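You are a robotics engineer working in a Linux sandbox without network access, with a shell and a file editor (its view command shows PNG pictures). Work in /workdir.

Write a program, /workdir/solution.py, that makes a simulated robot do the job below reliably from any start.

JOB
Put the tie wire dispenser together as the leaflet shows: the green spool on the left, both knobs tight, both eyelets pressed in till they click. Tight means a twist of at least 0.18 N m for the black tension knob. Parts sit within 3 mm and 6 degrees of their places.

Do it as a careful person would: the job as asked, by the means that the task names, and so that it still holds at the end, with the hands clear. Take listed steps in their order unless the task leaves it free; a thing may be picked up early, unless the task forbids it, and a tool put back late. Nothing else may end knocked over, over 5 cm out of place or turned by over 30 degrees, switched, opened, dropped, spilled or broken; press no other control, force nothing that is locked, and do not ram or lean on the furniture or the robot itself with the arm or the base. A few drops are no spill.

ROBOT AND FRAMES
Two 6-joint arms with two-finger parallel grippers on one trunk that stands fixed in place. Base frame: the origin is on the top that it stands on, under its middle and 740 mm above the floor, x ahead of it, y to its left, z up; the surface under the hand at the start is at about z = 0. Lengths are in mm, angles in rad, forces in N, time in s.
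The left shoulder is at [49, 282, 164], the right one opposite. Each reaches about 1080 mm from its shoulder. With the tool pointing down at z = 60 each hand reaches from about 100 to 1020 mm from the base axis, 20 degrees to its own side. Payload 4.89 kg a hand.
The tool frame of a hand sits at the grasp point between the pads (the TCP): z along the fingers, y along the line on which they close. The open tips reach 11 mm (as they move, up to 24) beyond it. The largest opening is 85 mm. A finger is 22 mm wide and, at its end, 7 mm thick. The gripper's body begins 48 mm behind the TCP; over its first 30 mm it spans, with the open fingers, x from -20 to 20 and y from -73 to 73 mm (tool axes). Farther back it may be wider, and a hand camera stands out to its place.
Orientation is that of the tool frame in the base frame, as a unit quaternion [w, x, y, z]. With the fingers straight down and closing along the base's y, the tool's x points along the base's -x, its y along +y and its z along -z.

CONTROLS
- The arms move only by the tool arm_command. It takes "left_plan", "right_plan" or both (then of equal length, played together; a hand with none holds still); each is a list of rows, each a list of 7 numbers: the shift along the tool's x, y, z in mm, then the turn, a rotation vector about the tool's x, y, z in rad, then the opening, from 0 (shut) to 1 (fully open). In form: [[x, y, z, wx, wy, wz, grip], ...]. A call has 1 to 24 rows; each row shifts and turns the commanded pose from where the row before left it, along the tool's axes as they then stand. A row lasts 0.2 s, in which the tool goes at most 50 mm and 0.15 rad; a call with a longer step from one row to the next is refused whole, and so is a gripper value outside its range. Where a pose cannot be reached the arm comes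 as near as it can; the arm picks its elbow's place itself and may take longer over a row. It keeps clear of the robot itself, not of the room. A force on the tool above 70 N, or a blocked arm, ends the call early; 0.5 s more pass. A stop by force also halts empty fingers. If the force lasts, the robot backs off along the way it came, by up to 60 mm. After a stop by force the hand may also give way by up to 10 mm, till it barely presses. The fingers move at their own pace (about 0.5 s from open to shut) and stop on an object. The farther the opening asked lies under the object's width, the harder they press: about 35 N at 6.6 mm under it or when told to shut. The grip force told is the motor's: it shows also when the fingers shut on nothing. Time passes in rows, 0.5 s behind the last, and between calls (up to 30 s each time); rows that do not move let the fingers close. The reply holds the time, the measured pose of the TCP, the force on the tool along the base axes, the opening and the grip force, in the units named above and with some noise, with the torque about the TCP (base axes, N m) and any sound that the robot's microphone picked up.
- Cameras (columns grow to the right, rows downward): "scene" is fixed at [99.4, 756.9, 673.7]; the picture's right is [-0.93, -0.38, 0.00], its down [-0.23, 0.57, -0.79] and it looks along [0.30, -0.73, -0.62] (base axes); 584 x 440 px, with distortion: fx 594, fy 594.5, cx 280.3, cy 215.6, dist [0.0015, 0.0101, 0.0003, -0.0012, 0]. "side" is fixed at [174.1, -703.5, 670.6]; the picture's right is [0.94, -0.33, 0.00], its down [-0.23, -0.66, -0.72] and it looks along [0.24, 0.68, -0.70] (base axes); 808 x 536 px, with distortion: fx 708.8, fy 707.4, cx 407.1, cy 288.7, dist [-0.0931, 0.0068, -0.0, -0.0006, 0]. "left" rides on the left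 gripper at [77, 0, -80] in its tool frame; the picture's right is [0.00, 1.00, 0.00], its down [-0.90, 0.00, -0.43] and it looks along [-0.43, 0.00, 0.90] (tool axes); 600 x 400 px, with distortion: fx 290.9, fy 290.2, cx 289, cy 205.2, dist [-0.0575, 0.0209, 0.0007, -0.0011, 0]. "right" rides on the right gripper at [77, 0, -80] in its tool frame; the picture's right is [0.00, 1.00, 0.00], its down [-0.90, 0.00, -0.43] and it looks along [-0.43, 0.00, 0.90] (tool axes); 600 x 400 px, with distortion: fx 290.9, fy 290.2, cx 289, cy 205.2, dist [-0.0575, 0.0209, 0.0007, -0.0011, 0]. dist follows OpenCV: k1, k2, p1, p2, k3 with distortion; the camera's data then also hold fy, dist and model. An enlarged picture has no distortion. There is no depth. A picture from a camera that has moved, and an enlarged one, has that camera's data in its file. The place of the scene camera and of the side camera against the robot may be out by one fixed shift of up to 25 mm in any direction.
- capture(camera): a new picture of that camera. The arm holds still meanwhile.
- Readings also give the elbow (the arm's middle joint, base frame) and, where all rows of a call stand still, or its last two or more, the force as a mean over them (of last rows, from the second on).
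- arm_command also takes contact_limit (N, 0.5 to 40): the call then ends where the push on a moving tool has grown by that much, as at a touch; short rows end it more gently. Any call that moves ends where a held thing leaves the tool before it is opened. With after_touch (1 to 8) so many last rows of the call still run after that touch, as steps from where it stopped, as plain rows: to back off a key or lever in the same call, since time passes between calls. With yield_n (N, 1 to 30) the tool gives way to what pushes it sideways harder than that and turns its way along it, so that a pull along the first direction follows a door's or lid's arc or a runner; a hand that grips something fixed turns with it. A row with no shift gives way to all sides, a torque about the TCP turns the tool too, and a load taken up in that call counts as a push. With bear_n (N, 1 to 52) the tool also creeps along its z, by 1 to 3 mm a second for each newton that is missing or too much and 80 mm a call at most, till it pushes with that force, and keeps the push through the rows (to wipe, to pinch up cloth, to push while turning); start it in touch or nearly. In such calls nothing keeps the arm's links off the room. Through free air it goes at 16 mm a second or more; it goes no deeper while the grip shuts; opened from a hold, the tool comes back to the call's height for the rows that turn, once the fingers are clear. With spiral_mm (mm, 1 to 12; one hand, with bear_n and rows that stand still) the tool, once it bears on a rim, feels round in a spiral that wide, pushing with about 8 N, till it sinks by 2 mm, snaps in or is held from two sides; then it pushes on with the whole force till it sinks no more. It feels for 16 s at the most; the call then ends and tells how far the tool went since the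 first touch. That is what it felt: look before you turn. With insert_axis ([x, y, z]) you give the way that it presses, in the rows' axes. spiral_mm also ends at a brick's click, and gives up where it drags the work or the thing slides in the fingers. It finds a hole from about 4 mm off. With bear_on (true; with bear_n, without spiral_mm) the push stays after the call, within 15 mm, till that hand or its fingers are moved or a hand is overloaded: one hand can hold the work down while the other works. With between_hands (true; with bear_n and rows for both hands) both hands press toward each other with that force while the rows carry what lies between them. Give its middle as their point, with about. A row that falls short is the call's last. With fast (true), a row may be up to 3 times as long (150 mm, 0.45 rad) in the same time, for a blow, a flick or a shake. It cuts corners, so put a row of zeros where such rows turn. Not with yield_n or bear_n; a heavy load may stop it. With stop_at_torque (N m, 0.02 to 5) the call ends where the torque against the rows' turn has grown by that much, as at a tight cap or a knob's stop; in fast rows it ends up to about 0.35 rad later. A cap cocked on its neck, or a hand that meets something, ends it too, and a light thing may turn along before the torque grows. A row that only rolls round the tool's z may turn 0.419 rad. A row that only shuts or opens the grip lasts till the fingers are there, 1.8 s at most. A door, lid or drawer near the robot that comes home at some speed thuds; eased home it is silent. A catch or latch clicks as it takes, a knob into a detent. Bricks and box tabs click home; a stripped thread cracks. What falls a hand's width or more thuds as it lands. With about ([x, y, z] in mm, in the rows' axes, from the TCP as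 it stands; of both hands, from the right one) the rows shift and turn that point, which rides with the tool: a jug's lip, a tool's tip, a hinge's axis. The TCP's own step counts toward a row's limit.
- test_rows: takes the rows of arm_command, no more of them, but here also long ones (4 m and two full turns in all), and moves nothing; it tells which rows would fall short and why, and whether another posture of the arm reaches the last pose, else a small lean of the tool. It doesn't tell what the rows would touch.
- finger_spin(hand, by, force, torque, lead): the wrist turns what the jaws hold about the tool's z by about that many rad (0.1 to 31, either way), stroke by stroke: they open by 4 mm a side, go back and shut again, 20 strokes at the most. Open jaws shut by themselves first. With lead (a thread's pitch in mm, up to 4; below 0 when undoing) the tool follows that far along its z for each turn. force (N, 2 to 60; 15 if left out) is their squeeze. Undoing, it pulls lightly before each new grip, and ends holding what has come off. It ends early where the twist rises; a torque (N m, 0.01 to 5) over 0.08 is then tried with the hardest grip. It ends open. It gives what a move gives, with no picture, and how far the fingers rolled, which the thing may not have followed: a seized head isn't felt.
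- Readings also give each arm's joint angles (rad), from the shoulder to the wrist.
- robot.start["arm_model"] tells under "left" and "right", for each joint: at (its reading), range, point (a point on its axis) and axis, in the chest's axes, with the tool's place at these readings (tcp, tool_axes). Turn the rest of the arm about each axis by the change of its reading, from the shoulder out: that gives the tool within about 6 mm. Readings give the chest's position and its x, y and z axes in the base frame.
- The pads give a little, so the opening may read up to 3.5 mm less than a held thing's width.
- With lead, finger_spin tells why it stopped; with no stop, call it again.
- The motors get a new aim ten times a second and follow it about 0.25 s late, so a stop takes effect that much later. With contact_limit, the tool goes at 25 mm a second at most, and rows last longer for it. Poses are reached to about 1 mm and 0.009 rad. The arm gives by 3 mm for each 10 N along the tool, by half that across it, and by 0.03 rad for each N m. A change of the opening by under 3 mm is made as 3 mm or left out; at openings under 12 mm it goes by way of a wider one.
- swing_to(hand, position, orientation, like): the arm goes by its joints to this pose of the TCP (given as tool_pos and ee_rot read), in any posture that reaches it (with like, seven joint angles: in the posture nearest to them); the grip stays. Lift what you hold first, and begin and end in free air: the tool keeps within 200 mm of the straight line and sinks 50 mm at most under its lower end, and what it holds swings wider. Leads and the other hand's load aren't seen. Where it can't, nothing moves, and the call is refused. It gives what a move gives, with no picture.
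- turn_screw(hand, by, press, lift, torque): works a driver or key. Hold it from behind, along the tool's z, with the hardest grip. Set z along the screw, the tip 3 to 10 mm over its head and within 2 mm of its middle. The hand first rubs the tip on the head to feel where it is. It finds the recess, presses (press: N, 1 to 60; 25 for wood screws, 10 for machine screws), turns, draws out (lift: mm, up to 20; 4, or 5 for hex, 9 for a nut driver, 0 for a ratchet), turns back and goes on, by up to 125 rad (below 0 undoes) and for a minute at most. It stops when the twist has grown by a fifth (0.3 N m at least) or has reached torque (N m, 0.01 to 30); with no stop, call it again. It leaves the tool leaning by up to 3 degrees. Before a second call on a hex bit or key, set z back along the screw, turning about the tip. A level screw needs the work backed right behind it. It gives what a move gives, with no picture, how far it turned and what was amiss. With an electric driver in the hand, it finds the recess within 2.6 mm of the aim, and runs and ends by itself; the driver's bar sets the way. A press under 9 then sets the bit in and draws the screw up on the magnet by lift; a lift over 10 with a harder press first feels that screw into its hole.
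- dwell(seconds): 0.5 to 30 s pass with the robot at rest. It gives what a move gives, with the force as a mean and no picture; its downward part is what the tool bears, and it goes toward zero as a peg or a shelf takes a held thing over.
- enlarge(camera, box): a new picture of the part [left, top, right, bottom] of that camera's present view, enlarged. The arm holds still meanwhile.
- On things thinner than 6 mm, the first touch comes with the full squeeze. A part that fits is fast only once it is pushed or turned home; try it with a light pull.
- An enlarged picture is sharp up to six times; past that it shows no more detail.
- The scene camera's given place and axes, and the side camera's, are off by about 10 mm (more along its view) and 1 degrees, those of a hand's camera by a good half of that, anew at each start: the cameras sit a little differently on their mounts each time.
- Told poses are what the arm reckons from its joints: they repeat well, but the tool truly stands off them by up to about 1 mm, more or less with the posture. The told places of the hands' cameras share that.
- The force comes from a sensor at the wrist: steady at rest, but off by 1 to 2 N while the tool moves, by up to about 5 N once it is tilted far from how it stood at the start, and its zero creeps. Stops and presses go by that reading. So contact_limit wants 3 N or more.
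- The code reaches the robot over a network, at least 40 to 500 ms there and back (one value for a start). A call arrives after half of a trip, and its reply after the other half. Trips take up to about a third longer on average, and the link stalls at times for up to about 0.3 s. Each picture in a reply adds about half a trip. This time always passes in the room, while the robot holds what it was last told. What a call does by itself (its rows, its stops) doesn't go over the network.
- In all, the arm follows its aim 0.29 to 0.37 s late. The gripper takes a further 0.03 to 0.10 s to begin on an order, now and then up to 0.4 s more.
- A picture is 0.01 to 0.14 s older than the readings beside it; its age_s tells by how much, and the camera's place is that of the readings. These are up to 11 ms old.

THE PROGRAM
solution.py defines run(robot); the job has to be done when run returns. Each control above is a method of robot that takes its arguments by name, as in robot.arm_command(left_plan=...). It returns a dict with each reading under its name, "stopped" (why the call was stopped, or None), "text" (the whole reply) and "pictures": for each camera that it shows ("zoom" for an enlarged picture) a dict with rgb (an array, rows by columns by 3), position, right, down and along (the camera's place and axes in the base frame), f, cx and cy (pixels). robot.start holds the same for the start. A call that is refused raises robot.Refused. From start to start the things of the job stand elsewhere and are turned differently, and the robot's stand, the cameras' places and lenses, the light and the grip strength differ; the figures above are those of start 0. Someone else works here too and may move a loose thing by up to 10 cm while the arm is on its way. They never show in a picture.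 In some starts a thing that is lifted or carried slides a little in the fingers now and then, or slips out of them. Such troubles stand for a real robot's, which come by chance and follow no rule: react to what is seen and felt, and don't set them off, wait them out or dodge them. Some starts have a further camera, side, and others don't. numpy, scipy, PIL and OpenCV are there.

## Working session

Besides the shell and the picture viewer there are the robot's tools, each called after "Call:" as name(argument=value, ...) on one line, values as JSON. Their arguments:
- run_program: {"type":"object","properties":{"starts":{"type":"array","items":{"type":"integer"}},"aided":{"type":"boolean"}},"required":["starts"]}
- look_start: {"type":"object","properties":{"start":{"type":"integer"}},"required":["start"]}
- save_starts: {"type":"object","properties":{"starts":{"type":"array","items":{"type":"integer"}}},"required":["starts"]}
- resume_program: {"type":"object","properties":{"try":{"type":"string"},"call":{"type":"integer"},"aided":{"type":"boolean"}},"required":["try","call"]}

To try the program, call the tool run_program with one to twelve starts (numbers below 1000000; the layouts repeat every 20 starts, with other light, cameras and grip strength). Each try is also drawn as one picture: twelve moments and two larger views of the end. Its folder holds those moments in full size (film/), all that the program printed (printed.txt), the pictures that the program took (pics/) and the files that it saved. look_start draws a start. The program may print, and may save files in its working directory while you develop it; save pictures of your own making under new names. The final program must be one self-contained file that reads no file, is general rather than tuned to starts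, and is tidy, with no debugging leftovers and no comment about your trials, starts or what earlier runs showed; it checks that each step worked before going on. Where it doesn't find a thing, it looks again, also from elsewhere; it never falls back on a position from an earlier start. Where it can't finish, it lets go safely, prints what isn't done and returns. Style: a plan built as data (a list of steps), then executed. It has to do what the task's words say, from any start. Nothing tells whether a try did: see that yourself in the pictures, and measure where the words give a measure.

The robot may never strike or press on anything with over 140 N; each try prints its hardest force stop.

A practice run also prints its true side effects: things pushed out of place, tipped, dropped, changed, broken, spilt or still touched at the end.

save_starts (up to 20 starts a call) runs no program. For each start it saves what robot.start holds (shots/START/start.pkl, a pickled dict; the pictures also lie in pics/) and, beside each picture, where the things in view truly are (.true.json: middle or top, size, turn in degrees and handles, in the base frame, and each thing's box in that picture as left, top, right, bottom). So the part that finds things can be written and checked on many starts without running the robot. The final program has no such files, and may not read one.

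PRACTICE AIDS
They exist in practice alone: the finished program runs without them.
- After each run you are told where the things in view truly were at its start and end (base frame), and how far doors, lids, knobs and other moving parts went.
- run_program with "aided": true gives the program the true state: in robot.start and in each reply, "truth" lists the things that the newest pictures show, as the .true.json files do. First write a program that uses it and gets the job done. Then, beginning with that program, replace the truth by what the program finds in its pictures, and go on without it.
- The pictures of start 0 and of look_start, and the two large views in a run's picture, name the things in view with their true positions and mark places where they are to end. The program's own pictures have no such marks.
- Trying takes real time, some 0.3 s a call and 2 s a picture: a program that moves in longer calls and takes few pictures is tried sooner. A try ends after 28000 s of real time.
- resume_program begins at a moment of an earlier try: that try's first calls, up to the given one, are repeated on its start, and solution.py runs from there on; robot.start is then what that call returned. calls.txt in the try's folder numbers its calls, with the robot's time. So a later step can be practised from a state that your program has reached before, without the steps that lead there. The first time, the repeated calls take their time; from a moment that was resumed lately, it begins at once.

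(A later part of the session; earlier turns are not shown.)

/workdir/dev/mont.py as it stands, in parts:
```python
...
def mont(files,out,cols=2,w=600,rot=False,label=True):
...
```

```bash
cd /workdir; cat lst.py; python3 lst.py | head -150; cat dev/mont.py; cat dev/cal.py; cat dev/e3.py
```

```text
import json,glob,sys
for s in range(20):
    th={}
    for f in sorted(glob.glob(f'shots/{s}/pics/*.true.json')):
        for t in json.load(open(f))['things']:
            th.setdefault((t['name'],tuple(t['centre'])),(t,[]))[1].append(f.split('_')[-1][:2])
    print('--- start',s)
    for k in sorted(th):
        t,c=th[k]
        print(f"  {t['name']:24s}{str(t['centre']):26s}{str(t.get('size')):24s} yaw {str(t.get('yaw')):6} tilt {str(t.get('tilt')):3} {t.get('foot_top_z')}", {a:b for a,b in t.items() if a not in('name','centre','size','yaw','tilt','foot_top_z','box')} or '')
--- start 0
  bare wire spool         [424.0, 212.0, 39.0]      [55.0, 54.0, 50.0]       yaw -23.0  tilt 0   [14.0, 64.0] 
  black tension knob      [189.0, -202.0, 8.0]      [32.0, 32.0, 16.0]       yaw -110.0 tilt 0   [0.0, 16.0] 
  black tension knob      [205.0, -318.0, 14.0]     [32.0, 32.0, 16.0]       yaw 121.0  tilt 57  [-9.0, 38.0] 
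  blue thrust collar      [206.0, 305.0, 13.0]      [26.0, 25.0, 12.0]       yaw -90.0  tilt 47  [0.0, 26.0] 
  blue thrust collar      [267.0, 133.0, 20.0]      [26.0, 25.0, 12.0]       yaw 63.0   tilt 0   [14.0, 26.0] 
  cork brake pad          [315.0, 297.0, 19.0]      [42.0, 42.0, 9.0]        yaw -16.0  tilt 0   [14.0, 23.0] 
  cork brake pad          [343.0, 210.0, 19.0]      [42.0, 42.0, 9.0]        yaw 18.0   tilt 0   [14.0, 23.0] 
  green wire spool        [469.0, 384.0, 39.0]      [55.0, 54.0, 50.0]       yaw 143.0  tilt 0   [14.0, 64.0] 
  red dispenser foot      [375.0, 30.0, 62.0]       [190.0, 130.0, 95.0]     yaw -90.0  tilt 0   [14.0, 109.0] 
  tie wire leaflet        [633.0, 64.0, 133.0]      [420.0, 193.0, 265.0]    yaw -92.0  tilt 0   [0.0, 265.0] 
  tie wire work board     [365.0, 30.0, 14.0]       [860.0, 300.0, 28.0]     yaw -90.0  tilt 0   [0.0, 28.0] 
  white guide eyelet      [323.0, -277.0, 23.0]     [18.0, 17.0, 17.0]       yaw 83.0   tilt 0   [14.0, 31.0] 
  white guide eyelet      [413.0, -256.0, 23.0]     [18.0, 17.0, 17.0]       yaw -95.0  tilt 90  [11.0, 34.0] 
  wire guide bridge       [441.0, -330.0, 43.0]     [168.0, 22.0, 58.0]      yaw 173.0  tilt 0   [14.0, 72.0] 
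--- start 1
  bare wire spool         [466.0, 230.0, 39.0]      [55.0, 54.0, 50.0]       yaw -70.0  tilt 0   [14.0, 64.0] 
  black tension knob      [262.0, -189.0, 22.0]     [32.0, 32.0, 16.0]       yaw -34.0  tilt 0   [14.0, 30.0] 
  black tension knob      [294.0, -266.0, 22.0]     [32.0, 32.0, 16.0]       yaw 151.0  tilt 0   [14.0, 30.0] 
  blue thrust collar      [194.0, 170.0, 6.0]       [26.0, 25.0, 12.0]       yaw -32.0  tilt 0   [0.0, 12.0] 
  blue thrust collar      [344.0, 410.0, 20.0]      [26.0, 25.0, 12.0]       yaw -69.0  tilt 0   [14.0, 26.0] 
  cork brake pad          [205.0, 300.0, 14.0]      [42.0, 42.0, 9.0]        yaw 60.0   tilt 28  [-4.0, 31.0] 
  cork brake pad          [232.0, 35.0, 19.0]       [42.0, 42.0, 9.0]        yaw -111.0 tilt 0   [14.0, 23.0] 
  green wire spool        [496.0, 434.0, 39.0]      [55.0, 54.0, 50.0]       yaw -180.0 tilt 0   [14.0, 64.0] 
  orange work t-shirt     [354.0, 608.0, 40.0]      None                     yaw None   tilt None None {'corners': [[227.0, 689.0, 7.0], [301.0, 494.0, 6.0], [441.0, 546.0, 71.0], [426.0, 717.0, 7.0]], 'top_z': 129.0, 'own_corners': [[357.0, 726.0, 7.0], [365.0, 590.0, 1.0], [247.0, 707.0, 5.0], [420.0, 687.0, 1.0]], 'lies_open': 0.13, 'neck': [334.0, 479.0, 10.0]}
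  red dispenser foot      [375.0, 30.0, 62.0]       [190.0, 130.0, 95.0]     yaw -90.0  tilt 0   [14.0, 109.0] 
  tie wire leaflet        [642.0, 74.0, 133.0]      [420.0, 193.0, 265.0]    yaw -90.0  tilt 0   [0.0, 265.0] 
  tie wire work board     [365.0, 30.0, 14.0]       [860.0, 300.0, 28.0]     yaw -90.0  tilt 0   [0.0, 28.0] 
  white guide eyelet      [312.0, -131.0, 23.0]     [18.0, 17.0, 17.0]       yaw 66.0   tilt 0   [14.0, 31.0] 
  white guide eyelet      [407.0, -295.0, 23.0]     [18.0, 17.0, 17.0]       yaw 77.0   tilt 0   [14.0, 31.0] 
  wire guide bridge       [514.0, -344.0, 29.0]     [168.0, 22.0, 58.0]      yaw 72.0   tilt 0   [0.0, 58.0] 
--- start 2
  bare wire spool         [422.0, 105.0, 39.0]      [55.0, 54.0, 50.0]       yaw -56.0  tilt 0   [14.0, 64.0] 
  black tension knob      [137.0, -285.0, 8.0]      [32.0, 32.0, 16.0]       yaw 13.0   tilt 0   [0.0, 16.0] 
  black tension knob      [180.0, -361.0, 22.0]     [32.0, 32.0, 16.0]       yaw -53.0  tilt 0   [14.0, 30.0] 
  blue thrust collar      [136.0, 211.0, 6.0]       [26.0, 25.0, 12.0]       yaw -145.0 tilt 0   [0.0, 12.0] 
  blue thrust collar      [314.0, 87.0, 20.0]       [26.0, 25.0, 12.0]       yaw 110.0  tilt 0   [14.0, 26.0] 
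  cork brake pad          [192.0, 336.0, 19.0]      [42.0, 42.0, 9.0]        yaw 50.0   tilt 0   [14.0, 23.0] 
  cork brake pad          [303.0, 257.0, 19.0]      [42.0, 42.0, 9.0]        yaw -10.0  tilt 0   [14.0, 23.0] 
  green wire spool        [412.0, 284.0, 39.0]      [55.0, 54.0, 50.0]       yaw -14.0  tilt 0   [14.0, 64.0] 
  red dispenser foot      [325.0, -70.0, 62.0]      [190.0, 130.0, 95.0]     yaw -90.0  tilt 0   [14.0, 109.0] 
  tie wire leaflet        [591.0, -89.0, 133.0]     [420.0, 193.0, 265.0]    yaw -89.0  tilt 0   [0.0, 265.0] 
  tie wire work board     [315.0, -70.0, 14.0]      [860.0, 300.0, 28.0]     yaw -90.0  tilt 0   [0.0, 28.0] 
  white guide eyelet      [257.0, -265.0, 23.0]     [18.0, 17.0, 17.0]       yaw 123.0  tilt 0   [14.0, 31.0] 
  white guide eyelet      [290.0, -416.0, 23.0]     [18.0, 17.0, 17.0]       yaw 143.0  tilt 0   [14.0, 31.0] 
  wire guide bridge       [435.0, -401.0, 27.0]     [168.0, 22.0, 58.0]      yaw -34.0  tilt 56  [-7.0, 60.0] 
--- start 3
  bare wire spool         [426.0, 232.0, 39.0]      [55.0, 54.0, 50.0]       yaw -96.0  tilt 0   [14.0, 64.0] 
  black tension knob      [156.0, -221.0, 15.0]     [32.0, 32.0, 16.0]       yaw -155.0 tilt 59  [-6.0, 35.0] 
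  black tension knob      [195.0, -111.0, 22.0]     [32.0, 32.0, 16.0]       yaw 28.0   tilt 0   [14.0, 30.0] 
  blue thrust collar      [185.0, 262.0, 20.0]      [26.0, 25.0, 12.0]       yaw -53.0  tilt 0   [14.0, 26.0] 
  blue thrust collar      [314.0, 450.0, 20.0]      [26.0, 25.0, 12.0]       yaw 60.0   tilt 0   [14.0, 26.0] 
  cork brake pad          [122.0, 246.0, 5.0]       [42.0, 42.0, 9.0]        yaw 140.0  tilt 0   [0.0, 9.0] 
  cork brake pad          [191.0, 170.0, 19.0]      [42.0, 42.0, 9.0]        yaw 31.0   tilt 0   [14.0, 23.0] 
  green wire spool        [376.0, 421.0, 39.0]      [55.0, 54.0, 50.0]       yaw 89.0   tilt 0   [14.0, 64.0] 
  orange work t-shirt     [304.0, 658.0, 40.0]      None                     yaw None   tilt None None {'corners': [[177.0, 739.0, 7.0], [251.0, 544.0, 6.0], [391.0, 596.0, 71.0], [376.0, 767.0, 7.0]], 'top_z': 129.0, 'own_corners': [[307.0, 776.0, 7.0], [315.0, 640.0, 1.0], [197.0, 757.0, 5.0], [370.0, 737.0, 1.0]], 'lies_open': 0.13, 'neck': [284.0, 529.0, 10.0]}
  red dispenser foot      [325.0, 80.0, 62.0]       [190.0, 130.0, 95.0]     yaw -90.0  tilt 0   [14.0, 109.0] 
  tie wire leaflet        [591.0, 5.0, 133.0]       [420.0, 193.0, 265.0]    yaw -87.0  tilt 0   [0.0, 265.0] 
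  tie wire work board     [315.0, 80.0, 14.0]       [860.0, 300.0, 28.0]     yaw -90.0  tilt 0   [0.0, 28.0] 
  white guide eyelet      [243.0, -89.0, 23.0]      [18.0, 17.0, 17.0]       yaw 53.0   tilt 0   [14.0, 31.0] 
  white guide eyelet      [274.0, -220.0, 23.0]     [18.0, 17.0, 17.0]       yaw 10.0   tilt 0   [14.0, 31.0] 
  wire guide bridge       [304.0, -325.0, 43.0]     [168.0, 22.0, 58.0]      yaw 3.0    tilt 0   [14.0, 72.0] 
--- start 4
  bare wire spool         [389.0, 129.0, 39.0]      [55.0, 54.0, 50.0]       yaw 104.0  tilt 0   [14.0, 64.0] 
  black tension knob      [213.0, -278.0, 22.0]     [32.0, 32.0, 16.0]       yaw -22.0  tilt 0   [14.0, 30.0] 
  black tension knob      [215.0, -367.0, 22.0]     [32.0, 32.0, 16.0]       yaw -49.0  tilt 0   [14.0, 30.0] 
  blue thrust collar      [176.0, 232.0, 20.0]      [26.0, 25.0, 12.0]       yaw -21.0  tilt 0   [14.0, 26.0] 
  blue thrust collar      [260.0, 325.0, 20.0]      [26.0, 25.0, 12.0]       yaw -168.0 tilt 0   [14.0, 26.0] 
  cork brake pad          [178.0, 291.0, 19.0]      [42.0, 42.0, 9.0]        yaw 144.0  tilt 0   [14.0, 23.0] 
  cork brake pad          [189.0, 374.0, 19.0]      [42.0, 42.0, 9.0]        yaw -153.0 tilt 0   [14.0, 23.0] 
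  green wire spool        [444.0, 298.0, 39.0]      [55.0, 54.0, 50.0]       yaw -132.0 tilt 0   [14.0, 64.0] 
  red dispenser foot      [325.0, -20.0, 62.0]      [190.0, 130.0, 95.0]     yaw -90.0  tilt 0   [14.0, 109.0] 
  tie wire leaflet        [597.0, 92.0, 133.0]      [420.0, 193.0, 265.0]    yaw -91.0  tilt 0   [0.0, 265.0] 
  tie wire work board     [315.0, -20.0, 14.0]      [860.0, 300.0, 28.0]     yaw -90.0  tilt 0   [0.0, 28.0] 
  white guide eyelet      [302.0, -220.0, 23.0]     [18.0, 17.0, 17.0]       yaw 35.0   tilt 0   [14.0, 31.0] 
  white guide eyelet      [306.0, -407.0, 23.0]     [18.0, 17.0, 17.0]       yaw 144.0  tilt 0   [14.0, 31.0] 
  wire guide bridge       [426.0, -353.0, 30.0]     [168.0, 22.0, 58.0]      yaw -145.0 tilt 66  [8.0, 51.0] 
--- start 5
  bare wire spool         [418.0, 230.0, 39.0]      [55.0, 54.0, 50.0]       yaw -87.0  tilt 0   [14.0, 64.0] 
  black tension knob      [224.0, -268.0, 22.0]     [32.0, 32.0, 16.0]       yaw 159.0  tilt 0   [14.0, 30.0] 
  black tension knob      [280.0, -300.0, 22.0]     [32.0, 32.0, 16.0]       yaw -90.0  tilt 0   [14.0, 30.0] 
  blue thrust collar      [219.0, 276.0, 20.0]      [26.0, 25.0, 12.0]       yaw 179.0  tilt 0   [14.0, 26.0] 
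  blue thrust collar      [305.0, 222.0, 20.0]      [26.0, 25.0, 12.0]       yaw 115.0  tilt 0   [14.0, 26.0] 
  cork brake pad          [250.0, 412.0, 19.0]      [42.0, 42.0, 9.0]        yaw 77.0   tilt 0   [14.0, 23.0] 
  cork brake pad          [349.0, 408.0, 19.0]      [42.0, 42.0, 9.0]        yaw 177.0  tilt 0   [14.0, 23.0] 
  green wire spool        [506.0, 369.0, 39.0]      [55.0, 54.0, 50.0]       yaw 161.0  tilt 0   [14.0, 64.0] 
  red dispenser foot      [375.0, 30.0, 62.0]       [190.0, 130.0, 95.0]     yaw -90.0  tilt 0   [14.0, 109.0] 
  tie wire leaflet        [640.0, -33.0, 133.0]     [420.0, 193.0, 265.0]    yaw -92.0  tilt 0   [0.0, 265.0] 
  tie wire work board     [365.0, 30.0, 14.0]       [860.0, 300.0, 28.0]     yaw -90.0  tilt 0   [0.0, 28.0] 
  white guide eyelet      [375.0, -290.0, 24.0]     [18.0, 17.0, 17.0]       yaw -90.0  tilt 0   [15.0, 32.0] 
  white guide eyelet      [385.0, -191.0, 23.0]     [18.0, 17.0, 17.0]       yaw 39.0   tilt 0   [14.0, 31.0] 
  wire guide bridge       [396.0, -366.0, 23.0]     [168.0, 22.0, 58.0]      yaw 146.0  tilt 74  [1.0, 45.0] 
--- start 6
  bare wire spool         [451.0, 217.0, 39.0]      [55.0, 54.0, 50.0]       yaw -104.0 tilt 0   [14.0, 64.0] 
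  black tension knob      [155.0, -305.0, 14.0]     [32.0, 32.0, 16.0]       yaw -123.0 tilt 55  [-9.0, 37.0] 
  black tension knob      [192.0, -221.0, 22.0]     [32.0, 32.0, 16.0]       yaw -34.0  tilt 0   [14.0, 30.0] 
  blue thrust collar      [219.0, 209.0, 20.0]      [26.0, 25.0, 12.0]       yaw -99.0  tilt 0   [14.0, 26.0] 
  blue thrust collar      [258.0, 410.0, 20.0]      [26.0, 25.0, 12.0]       yaw -88.0  tilt 0   [14.0, 26.0] 
  cork brake pad          [155.0, 354.0, 14.0]      [42.0, 42.0, 9.0]        yaw -55.0  tilt 29  [-4.0, 32.0] 
  cork brake pad          [288.0, 261.0, 19.0]      [42.0, 42.0, 9.0]        yaw 24.0   tilt 0   [14.0, 23.0] 
  green wire spool        [404.0, 421.0, 39.0]      [55.0, 54.0, 50.0]       yaw 113.0  tilt 0   [14.0, 64.0] 
  orange work t-shirt     [304.0, 608.0, 40.0]      None                     yaw None   tilt None None {'corners': [[177.0, 689.0, 7.0], [251.0, 494.0, 6.0], [391.0, 546.0, 71.0], [376.0, 717.0, 7.0]], 'top_z': 129.0, 'own_corners': [[307.0, 726.0, 7.0], [315.0, 590.0, 1.0], [197.0, 707.0, 5.0], [370.0, 687.0, 1.0]], 'lies_open': 0.13, 'neck': [284.0, 479.0, 10.0]}
  red dispenser foot      [325.0, 30.0, 62.0]       [190.0, 130.0, 95.0]     yaw -90.0  tilt 0   [14.0, 109.0] 
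  tie wire leaflet        [590.0, -47.0, 133.0]     [420.0, 193.0, 265.0]    yaw -87.0  tilt 0   [0.0, 265.0] 
  tie wire work board     [315.0, 30.0, 14.0]       [860.0, 300.0, 28.0]     yaw -90.0  tilt 0   [0.0, 28.0] 
  white guide eyelet      [300.0, -241.0, 23.0]     [18.0, 17.0, 17.0]       yaw 111.0  tilt 5   [13.0, 32.0] 
  white guide eyelet      [308.0, -150.0, 23.0]     [18.0, 17.0, 17.0]       yaw -74.0  tilt 0   [14.0, 31.0] 
  wire guide bridge       [391.0, -324.0, 43.0]     [168.0, 22.0, 58.0]      yaw -72.0  tilt 0   [14.0, 72.0] 
--- start 7
  bare wire spool         [425.0, 248.0, 39.0]      [55.0, 54.0, 50.0]       yaw 47.0   tilt 0   [14.0, 64.0] 
  black tension knob      [224.0, -260.0, 22.0]     [32.0, 32.0, 16.0]       yaw 135.0  tilt 0   [14.0, 30.0] 
  black tension knob      [250.0, -170.0, 22.0]     [32.0, 32.0, 16.0]       yaw 144.0  tilt 0   [14.0, 30.0] 
  blue thrust collar      [183.0, 353.0, 6.0]       [26.0, 25.0, 12.0]       yaw -26.0  tilt 0   [0.0, 12.0] 
  blue thrust collar      [218.0, 293.0, 20.0]      [26.0, 25.0, 12.0]       yaw 161.0  tilt 0   [14.0, 26.0] 
  cork brake pad          [271.0, 103.0, 19.0]      [42.0, 42.0, 9.0]        yaw 2.0    tilt 0   [14.0, 23.0] 
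  cork brake pad          [317.0, 254.0, 19.0]      [42.0, 42.0, 9.0]        yaw -136.0 tilt 0   [14.0, 23.0] 
  green wire spool        [430.0, 388.0, 39.0]      [55.0, 54.0, 50.0]       yaw -15.0  tilt 0   [14.0, 64.0] 
  red dispenser foot      [375.0, 30.0, 62.0]       [190.0, 130.0, 95.0]     yaw -90.0  tilt 0   [14.0, 109.0] 
  tie wire leaflet        [651.0, 6.0, 133.0]       [420.0, 193.0, 265.0]    yaw -89.0  tilt 0   [0.0, 265.0] 
  tie wire work board     [365.0, 30.0, 14.0]       [860.0, 300.0, 28.0]     yaw -90.0  tilt 0   [0.0, 28.0] 
  white guide eyelet      [346.0, -186.0, 23.0]     [18.0, 17.0, 17.0]       yaw 39.0   tilt 90  [10.0, 35.0] 
  white guide eyelet      [375.0, -290.0, 24.0]     [18.0, 17.0, 17.0]       yaw -90.0  tilt 0   [15.0, 32.0] 
  wire guide bridge       [291.0, -416.0, 16.0]     [168.0, 22.0, 58.0]      yaw -33.0  tilt 82  [-7.0, 39.0] 
--- start 8
  bare wire spool         [413.0, 180.0, 39.0]      [55.0, 54.0, 50.0]       yaw 176.0  tilt 0   [14.0, 64.0] 
  black tension knob      [186.0, -239.0, 8.0]      [32.0, 32.0, 16.0]       yaw -57.0  tilt 0   [0.0, 16.0] 
  black tension knob      [243.0, -193.0, 22.0]     [32.0, 32.0, 16.0]       yaw 82.0   tilt 0   [14.0, 30.0] 
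  blue thrust collar      [270.0, 221.0, 20.0]      [26.0, 25.0, 12.0]       yaw 75.0   tilt 0   [14.0, 26.0] 
  blue thrust collar      [337.0, 408.0, 20.0]      [26.0, 25.0, 12.0]       yaw 108.0  tilt 0   [14.0, 26.0] 
  cork brake pad          [259.0, 114.0, 19.0]      [42.0, 42.0, 9.0]        yaw -128.0 tilt 0   [14.0, 23.0] 
  cork brake pad          [342.0, 167.0, 19.0]      [42.0, 42.0, 9.0]        yaw -33.0  tilt 0   [14.0, 23.0] 
  green wire spool        [494.0, 367.0, 39.0]      [55.0, 54.0, 50.0]       yaw 176.0  tilt 0   [14.0, 64.0] 
  orange work t-shirt     [354.0, 608.0, 40.0]      None                     yaw None   tilt None None {'corners': [[227.0, 689.0, 7.0], [301.0, 494.0, 6.0], [441.0, 546.0, 71.0], [426.0, 717.0, 7.0]], 'top_z': 129.0, 'own_corners': [[357.0, 726.0, 7.0], [365.0, 590.0, 1.0], [247.0, 707.0, 5.0], [420.0, 687.0, 1.0]], 'lies_open': 0.13, 'neck': [334.0, 479.0, 10.0]}
  red dispenser foot      [375.0, 30.0, 62.0]       [190.0, 130.0, 95.0]     yaw -90.0  tilt 0   [14.0, 109.0] 
  tie wire leaflet        [629.0, 48.0, 133.0]      [420.0, 193.0, 265.0]    yaw -90.0  tilt 0   [0.0, 265.0] 
  tie wire work board     [365.0, 30.0, 14.0]       [860.0, 300.0, 28.0]     yaw -90.0  tilt 0   [0.0, 28.0] 
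  white guide eyelet      [315.0, -297.0, 23.0]     [18.0, 17.0, 17.0]       yaw -79.0  tilt 0   [14.0, 31.0] 
  white guide eyelet      [366.0, -117.0, 23.0]     [18.0, 17.0, 17.0]       yaw 120.0  tilt 0   [14.0, 31.0] 
  wire guide bridge       [486.0, -330.0, 22.0]     [168.0, 22.0, 58.0]      yaw 2.0    tilt 83  [8.0, 37.0] 
--- start 9
  bare wire spool         [431.0, 190.0, 39.0]      [55.0, 54.0, 50.0]       yaw 88.0   tilt 0   [14.0, 64.0] 
  black tension knob      [191.0, -201.0, 8.0]      [32.0, 32.0, 16.0]       yaw 159.0  tilt 0   [0.0, 16.0] 
  black tension knob      [248.0, -235.0, 22.0]     [32.0, 32.0, 16.0]       yaw 165.0  tilt 0   [14.0, 30.0] 
  blue thrust collar      [287.0, 414.0, 20.0]      [26.0, 25.0, 12.0]       yaw -139.0 tilt 0   [14.0, 26.0] 
  blue thrust collar      [309.0, 294.0, 20.0]      [26.0, 25.0, 12.0]       yaw 113.0  tilt 0   [14.0, 26.0] 
  cork brake pad          [186.0, 212.0, 5.0]       [42.0, 42.0, 9.0]        yaw 22.0   tilt 0   [0.0, 9.0] 
  cork brake pad          [199.0, 351.0, 12.0]      [42.0, 42.0, 9.0]        yaw 114.0  tilt 23  [-3.0, 27.0] 
  green wire spool        [566.0, 396.0, 28.0]      [55.0, 54.0, 50.0]       yaw 93.0   tilt 90  [-4.0, 59.0] 
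  tie wire leaflet        [634.0, 12.0, 133.0]      [420.0, 193.0, 265.0]    yaw -91.0  tilt 0   [0.0, 265.0] 
  white guide eyelet      [329.0, -361.0, 23.0]     [18.0, 17.0, 17.0]       yaw -92.0  tilt 0   [14.0, 31.0] 
import sys,cv2,numpy as np
def mont(files,out,cols=2,w=600,rot=False,label=True):
    ims=[]
    for f in files:
        im=cv2.imread(f) if isinstance(f,str) else f
        if rot: im=im[::-1,::-1]
        im=cv2.resize(im,(w,int(im.shape[0]*w/im.shape[1])),interpolation=cv2.INTER_AREA if im.shape[1]>w else cv2.INTER_CUBIC)
        if label and isinstance(f,str): cv2.putText(im,'/'.join(f.split('/')[-3:]).replace('pics/',''),(3,12),0,0.4,(0,255,255),1)
        ims.append(im)
    h=max(i.shape[0] for i in ims)
    rows=(len(ims)+cols-1)//cols
    o=np.zeros((rows*h,cols*w,3),np.uint8)
    for k,i in enumerate(ims): o[k//cols*h:k//cols*h+i.shape[0],k%cols*w:k%cols*w+w]=i
    cv2.imwrite(out,o)
if __name__=='__main__':
    a=sys.argv[1:]
    mont(a[4:],a[0],int(a[1]),int(a[2]),a[3]=='1')
exec(open('dev/v0.py').read())
from mont import mont
L=pickle.load(open('runs/005_start0/log.pkl','rb'))+[l for l in pickle.load(open('runs/006_start0/log.pkl','rb')) if l['tag']=='foot']
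VS=[V(l) for l in L]
names='sx sy px py top sock rs rh shoulder rtip hx hy rspin rstub'.split()
def build(x,v):
    sx,sy,px,py,top,sock,rs,rh,sh,rt,hx,hy,rsp,rst=x[18:]
    rods=[];rims=[]
    for s in(-1,1):
        rods+=[(sx,s*sy,top,sock,rs),(px,s*py,top,sh,rsp),(px,s*py,sh+2,94,rst)]
        rims+=[(sx,s*sy,sock,rh),(px,s*py,95,rt)]
    S=Shape(rods,[(-hx,hx,-hy,hy,1,top-.8)],rims,spacing=2.4)
    return [(S,Pose(x[:3],rot(x[3:6]/100)))],(x[6:12] if v.hand=='left' else x[12:18])
x0=[375,30,14,0,0,0]+[0]*12+[-44,72,27,48,12,26,11,6,82,3,64.2,94.2,6,4]
if __name__=='__main__':
    big=[v for v in VS if v.l['tag']=='foot']
    x,draw=fit(build,x0,big,[10,8,6,4,3],free=list(range(6,18)))
    x,draw=fit(build,x,big,[4,3,2],free=[0,1,2]+list(range(5,24)))
    print(x[:6],x[6:12],x[12:18],dict(zip(names,x[18:].round(2).tolist())))
    x,draw=fit(build,x,VS,[2,1,.7,.5])
    print(x[:6],x[6:12],x[12:18],dict(zip(names,x[18:].round(2).tolist())))
    pickle.dump(x,open('dev/cal0.pkl','wb'))
    mont([draw(VS[i]) for i in(0,1,3,7,16,18,30,33,37)],'v/a.png',3,600)
import sys
def tip(w): return 24.2-57.3+np.sqrt(57.3**2-(w/2-6)**2)
def run(robot):
    out=sys.stdout; sys.stdout=open('log.txt','w')
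    try: main(robot)
    finally: sys.stdout.close(); sys.stdout=out
def main(robot):
    b=Bot(robot)
    b.go('right',[400,-330,300],down()); b.go('left',[400,330,300],down())
    r=robot.enlarge(camera='left',box=[0,0,600,400]); print(r.keys(),r['text'],{k:v for k,v in r['pictures']['zoom'].items() if k!='rgb'},r['pictures']['zoom']['rgb'].shape)
    for T in ([155,354,38],[250,412,38],[900,900,38],[300,200,38]):
        p,R=b.pose('left'); d=R.T@(np.array(T)-p)
        r=robot.test_rows(left_plan=[[d[0],d[1],0,0,0,0,1],[0,0,d[2],0,0,0,1]]); print({k:v for k,v in r.items() if k not in('truth',)})
    def fine(h,T,R):
        for i in range(5):
            b.go(h,T,R)
            if np.linalg.norm((b.pose(h)[0]-T)[:2])<.35: break
    def pick(h,X,w,yaw,ztip):
        R=down(yaw); b.go(h,[X[0],X[1],150],R,grip=min(85,w+14)/85)
        fine(h,np.array([X[0],X[1],ztip+tip(w)+20]),R); b.go(h,[X[0],X[1],ztip+tip(w)],R,step=5,contact_limit=8)
        b.setgrip(h,w-8); b.show(h,'gripped'); b.go(h,[X[0],X[1],160],R); b.show(h,'lifted')
        b.zoom(h,b.pose(h)[0]-[0,0,18],60,'inhand')
    def put(h,X,yaw,z0,z1,lim=8):
        R=down(yaw); b.go(h,[X[0],X[1],z0+25],R); b.zoom(h,[X[0],X[1],z0-20],70,'over'); fine(h,np.array([X[0],X[1],z0]),R); b.show(h,'above')
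        b.go(h,[X[0],X[1],z1],R,step=4,contact_limit=lim); b.show(h,'down')
    def rel(h,w):
        b.setgrip(h,w); b.show(h,'released'); p,R=b.pose(h); b.go(h,[p[0],p[1],160],R); b.zoom(h,[p[0],p[1],70],120,'after')
    F=np.array([325,80]); S=F+[27.2,48]
    pick('left',[191,170],42,0,15.5); put('left',S,0,109+4+1.5+tip(42),109-44); rel('left',50)
    pick('left',[376,421],54,0,44); put('left',S,0,109+4+30+tip(54),39+30+tip(54)-3); rel('left',64)
    pick('left',[314,450],26,0,16); put('left',S,0,109+4+2+tip(26),89+2+tip(26)-3); rel('left',36)
    b.go('left',[400,380,250],down())
    h='right'
    pick(h,[195,-111],32,0,17); put(h,S,0,109+4+3+tip(32),109+3+tip(32)-4,5)
    r=b.call('arm_command',right_plan=[[0,0,0,0,0,0,b.grip[h]]]*4,bear_n=6); b.show(h,'bear'); print(r['text'].split('\n')[-1])
    r=b.call('arm_command',right_plan=[[0,0,0,0,0,0.3,b.grip[h]]]*8,bear_n=6,stop_at_torque=0.15); b.show(h,'turn')
    for i in range(3):
        r=b.call('finger_spin',hand=h,by=25,force=15,torque=0.26,lead=1.25); b.show(h,'spin'); print(r['text'])
        print([t for t in r['truth'] if 'knob' in t['name']])
    rel(h,46)
    pick(h,[304,-325],22,np.radians(3+90),60); put(h,F+[-41.8,0],np.pi/2,45+4+46+tip(22),30+46+tip(22)-3,12); rel(h,34)
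    pick(h,[243,-89],18,0,23); put(h,F+[-41.8,-48],np.pi/2,88+3+9+tip(18),88+2+tip(18)-3,6)
    for f in (8,14,20,28):
        r=b.call('arm_command',right_plan=[[0,0,0,0,0,0,b.grip[h]]]*5,bear_n=f); b.show(h,'bear')
    print(r['text'])
    rel(h,30)
    b.save()
```

```bash
cd /workdir; cat > dev/show.py <<'E'
import sys,pickle,numpy as np,cv2
sys.path.insert(0,'dev')
from mont import mont
st,tags,out,cols,w=sys.argv[1:6]
ims=[]
for s in st.split(','):
    L=pickle.load(open(f'runs/008_start{s}/log.pkl','rb'))
    ims+=[l['pic']['rgb'][...,::-1].copy() for l in L if l['tag'] in tags.split(',')]
mont(ims,out,int(cols),int(w))
E
python3 dev/show.py 20,22,27,29,31,34 wide v/a.png 4 450; python3 dev/show.py 29,31 far,near v/b.png 8 230
```

```text
(no output)
```

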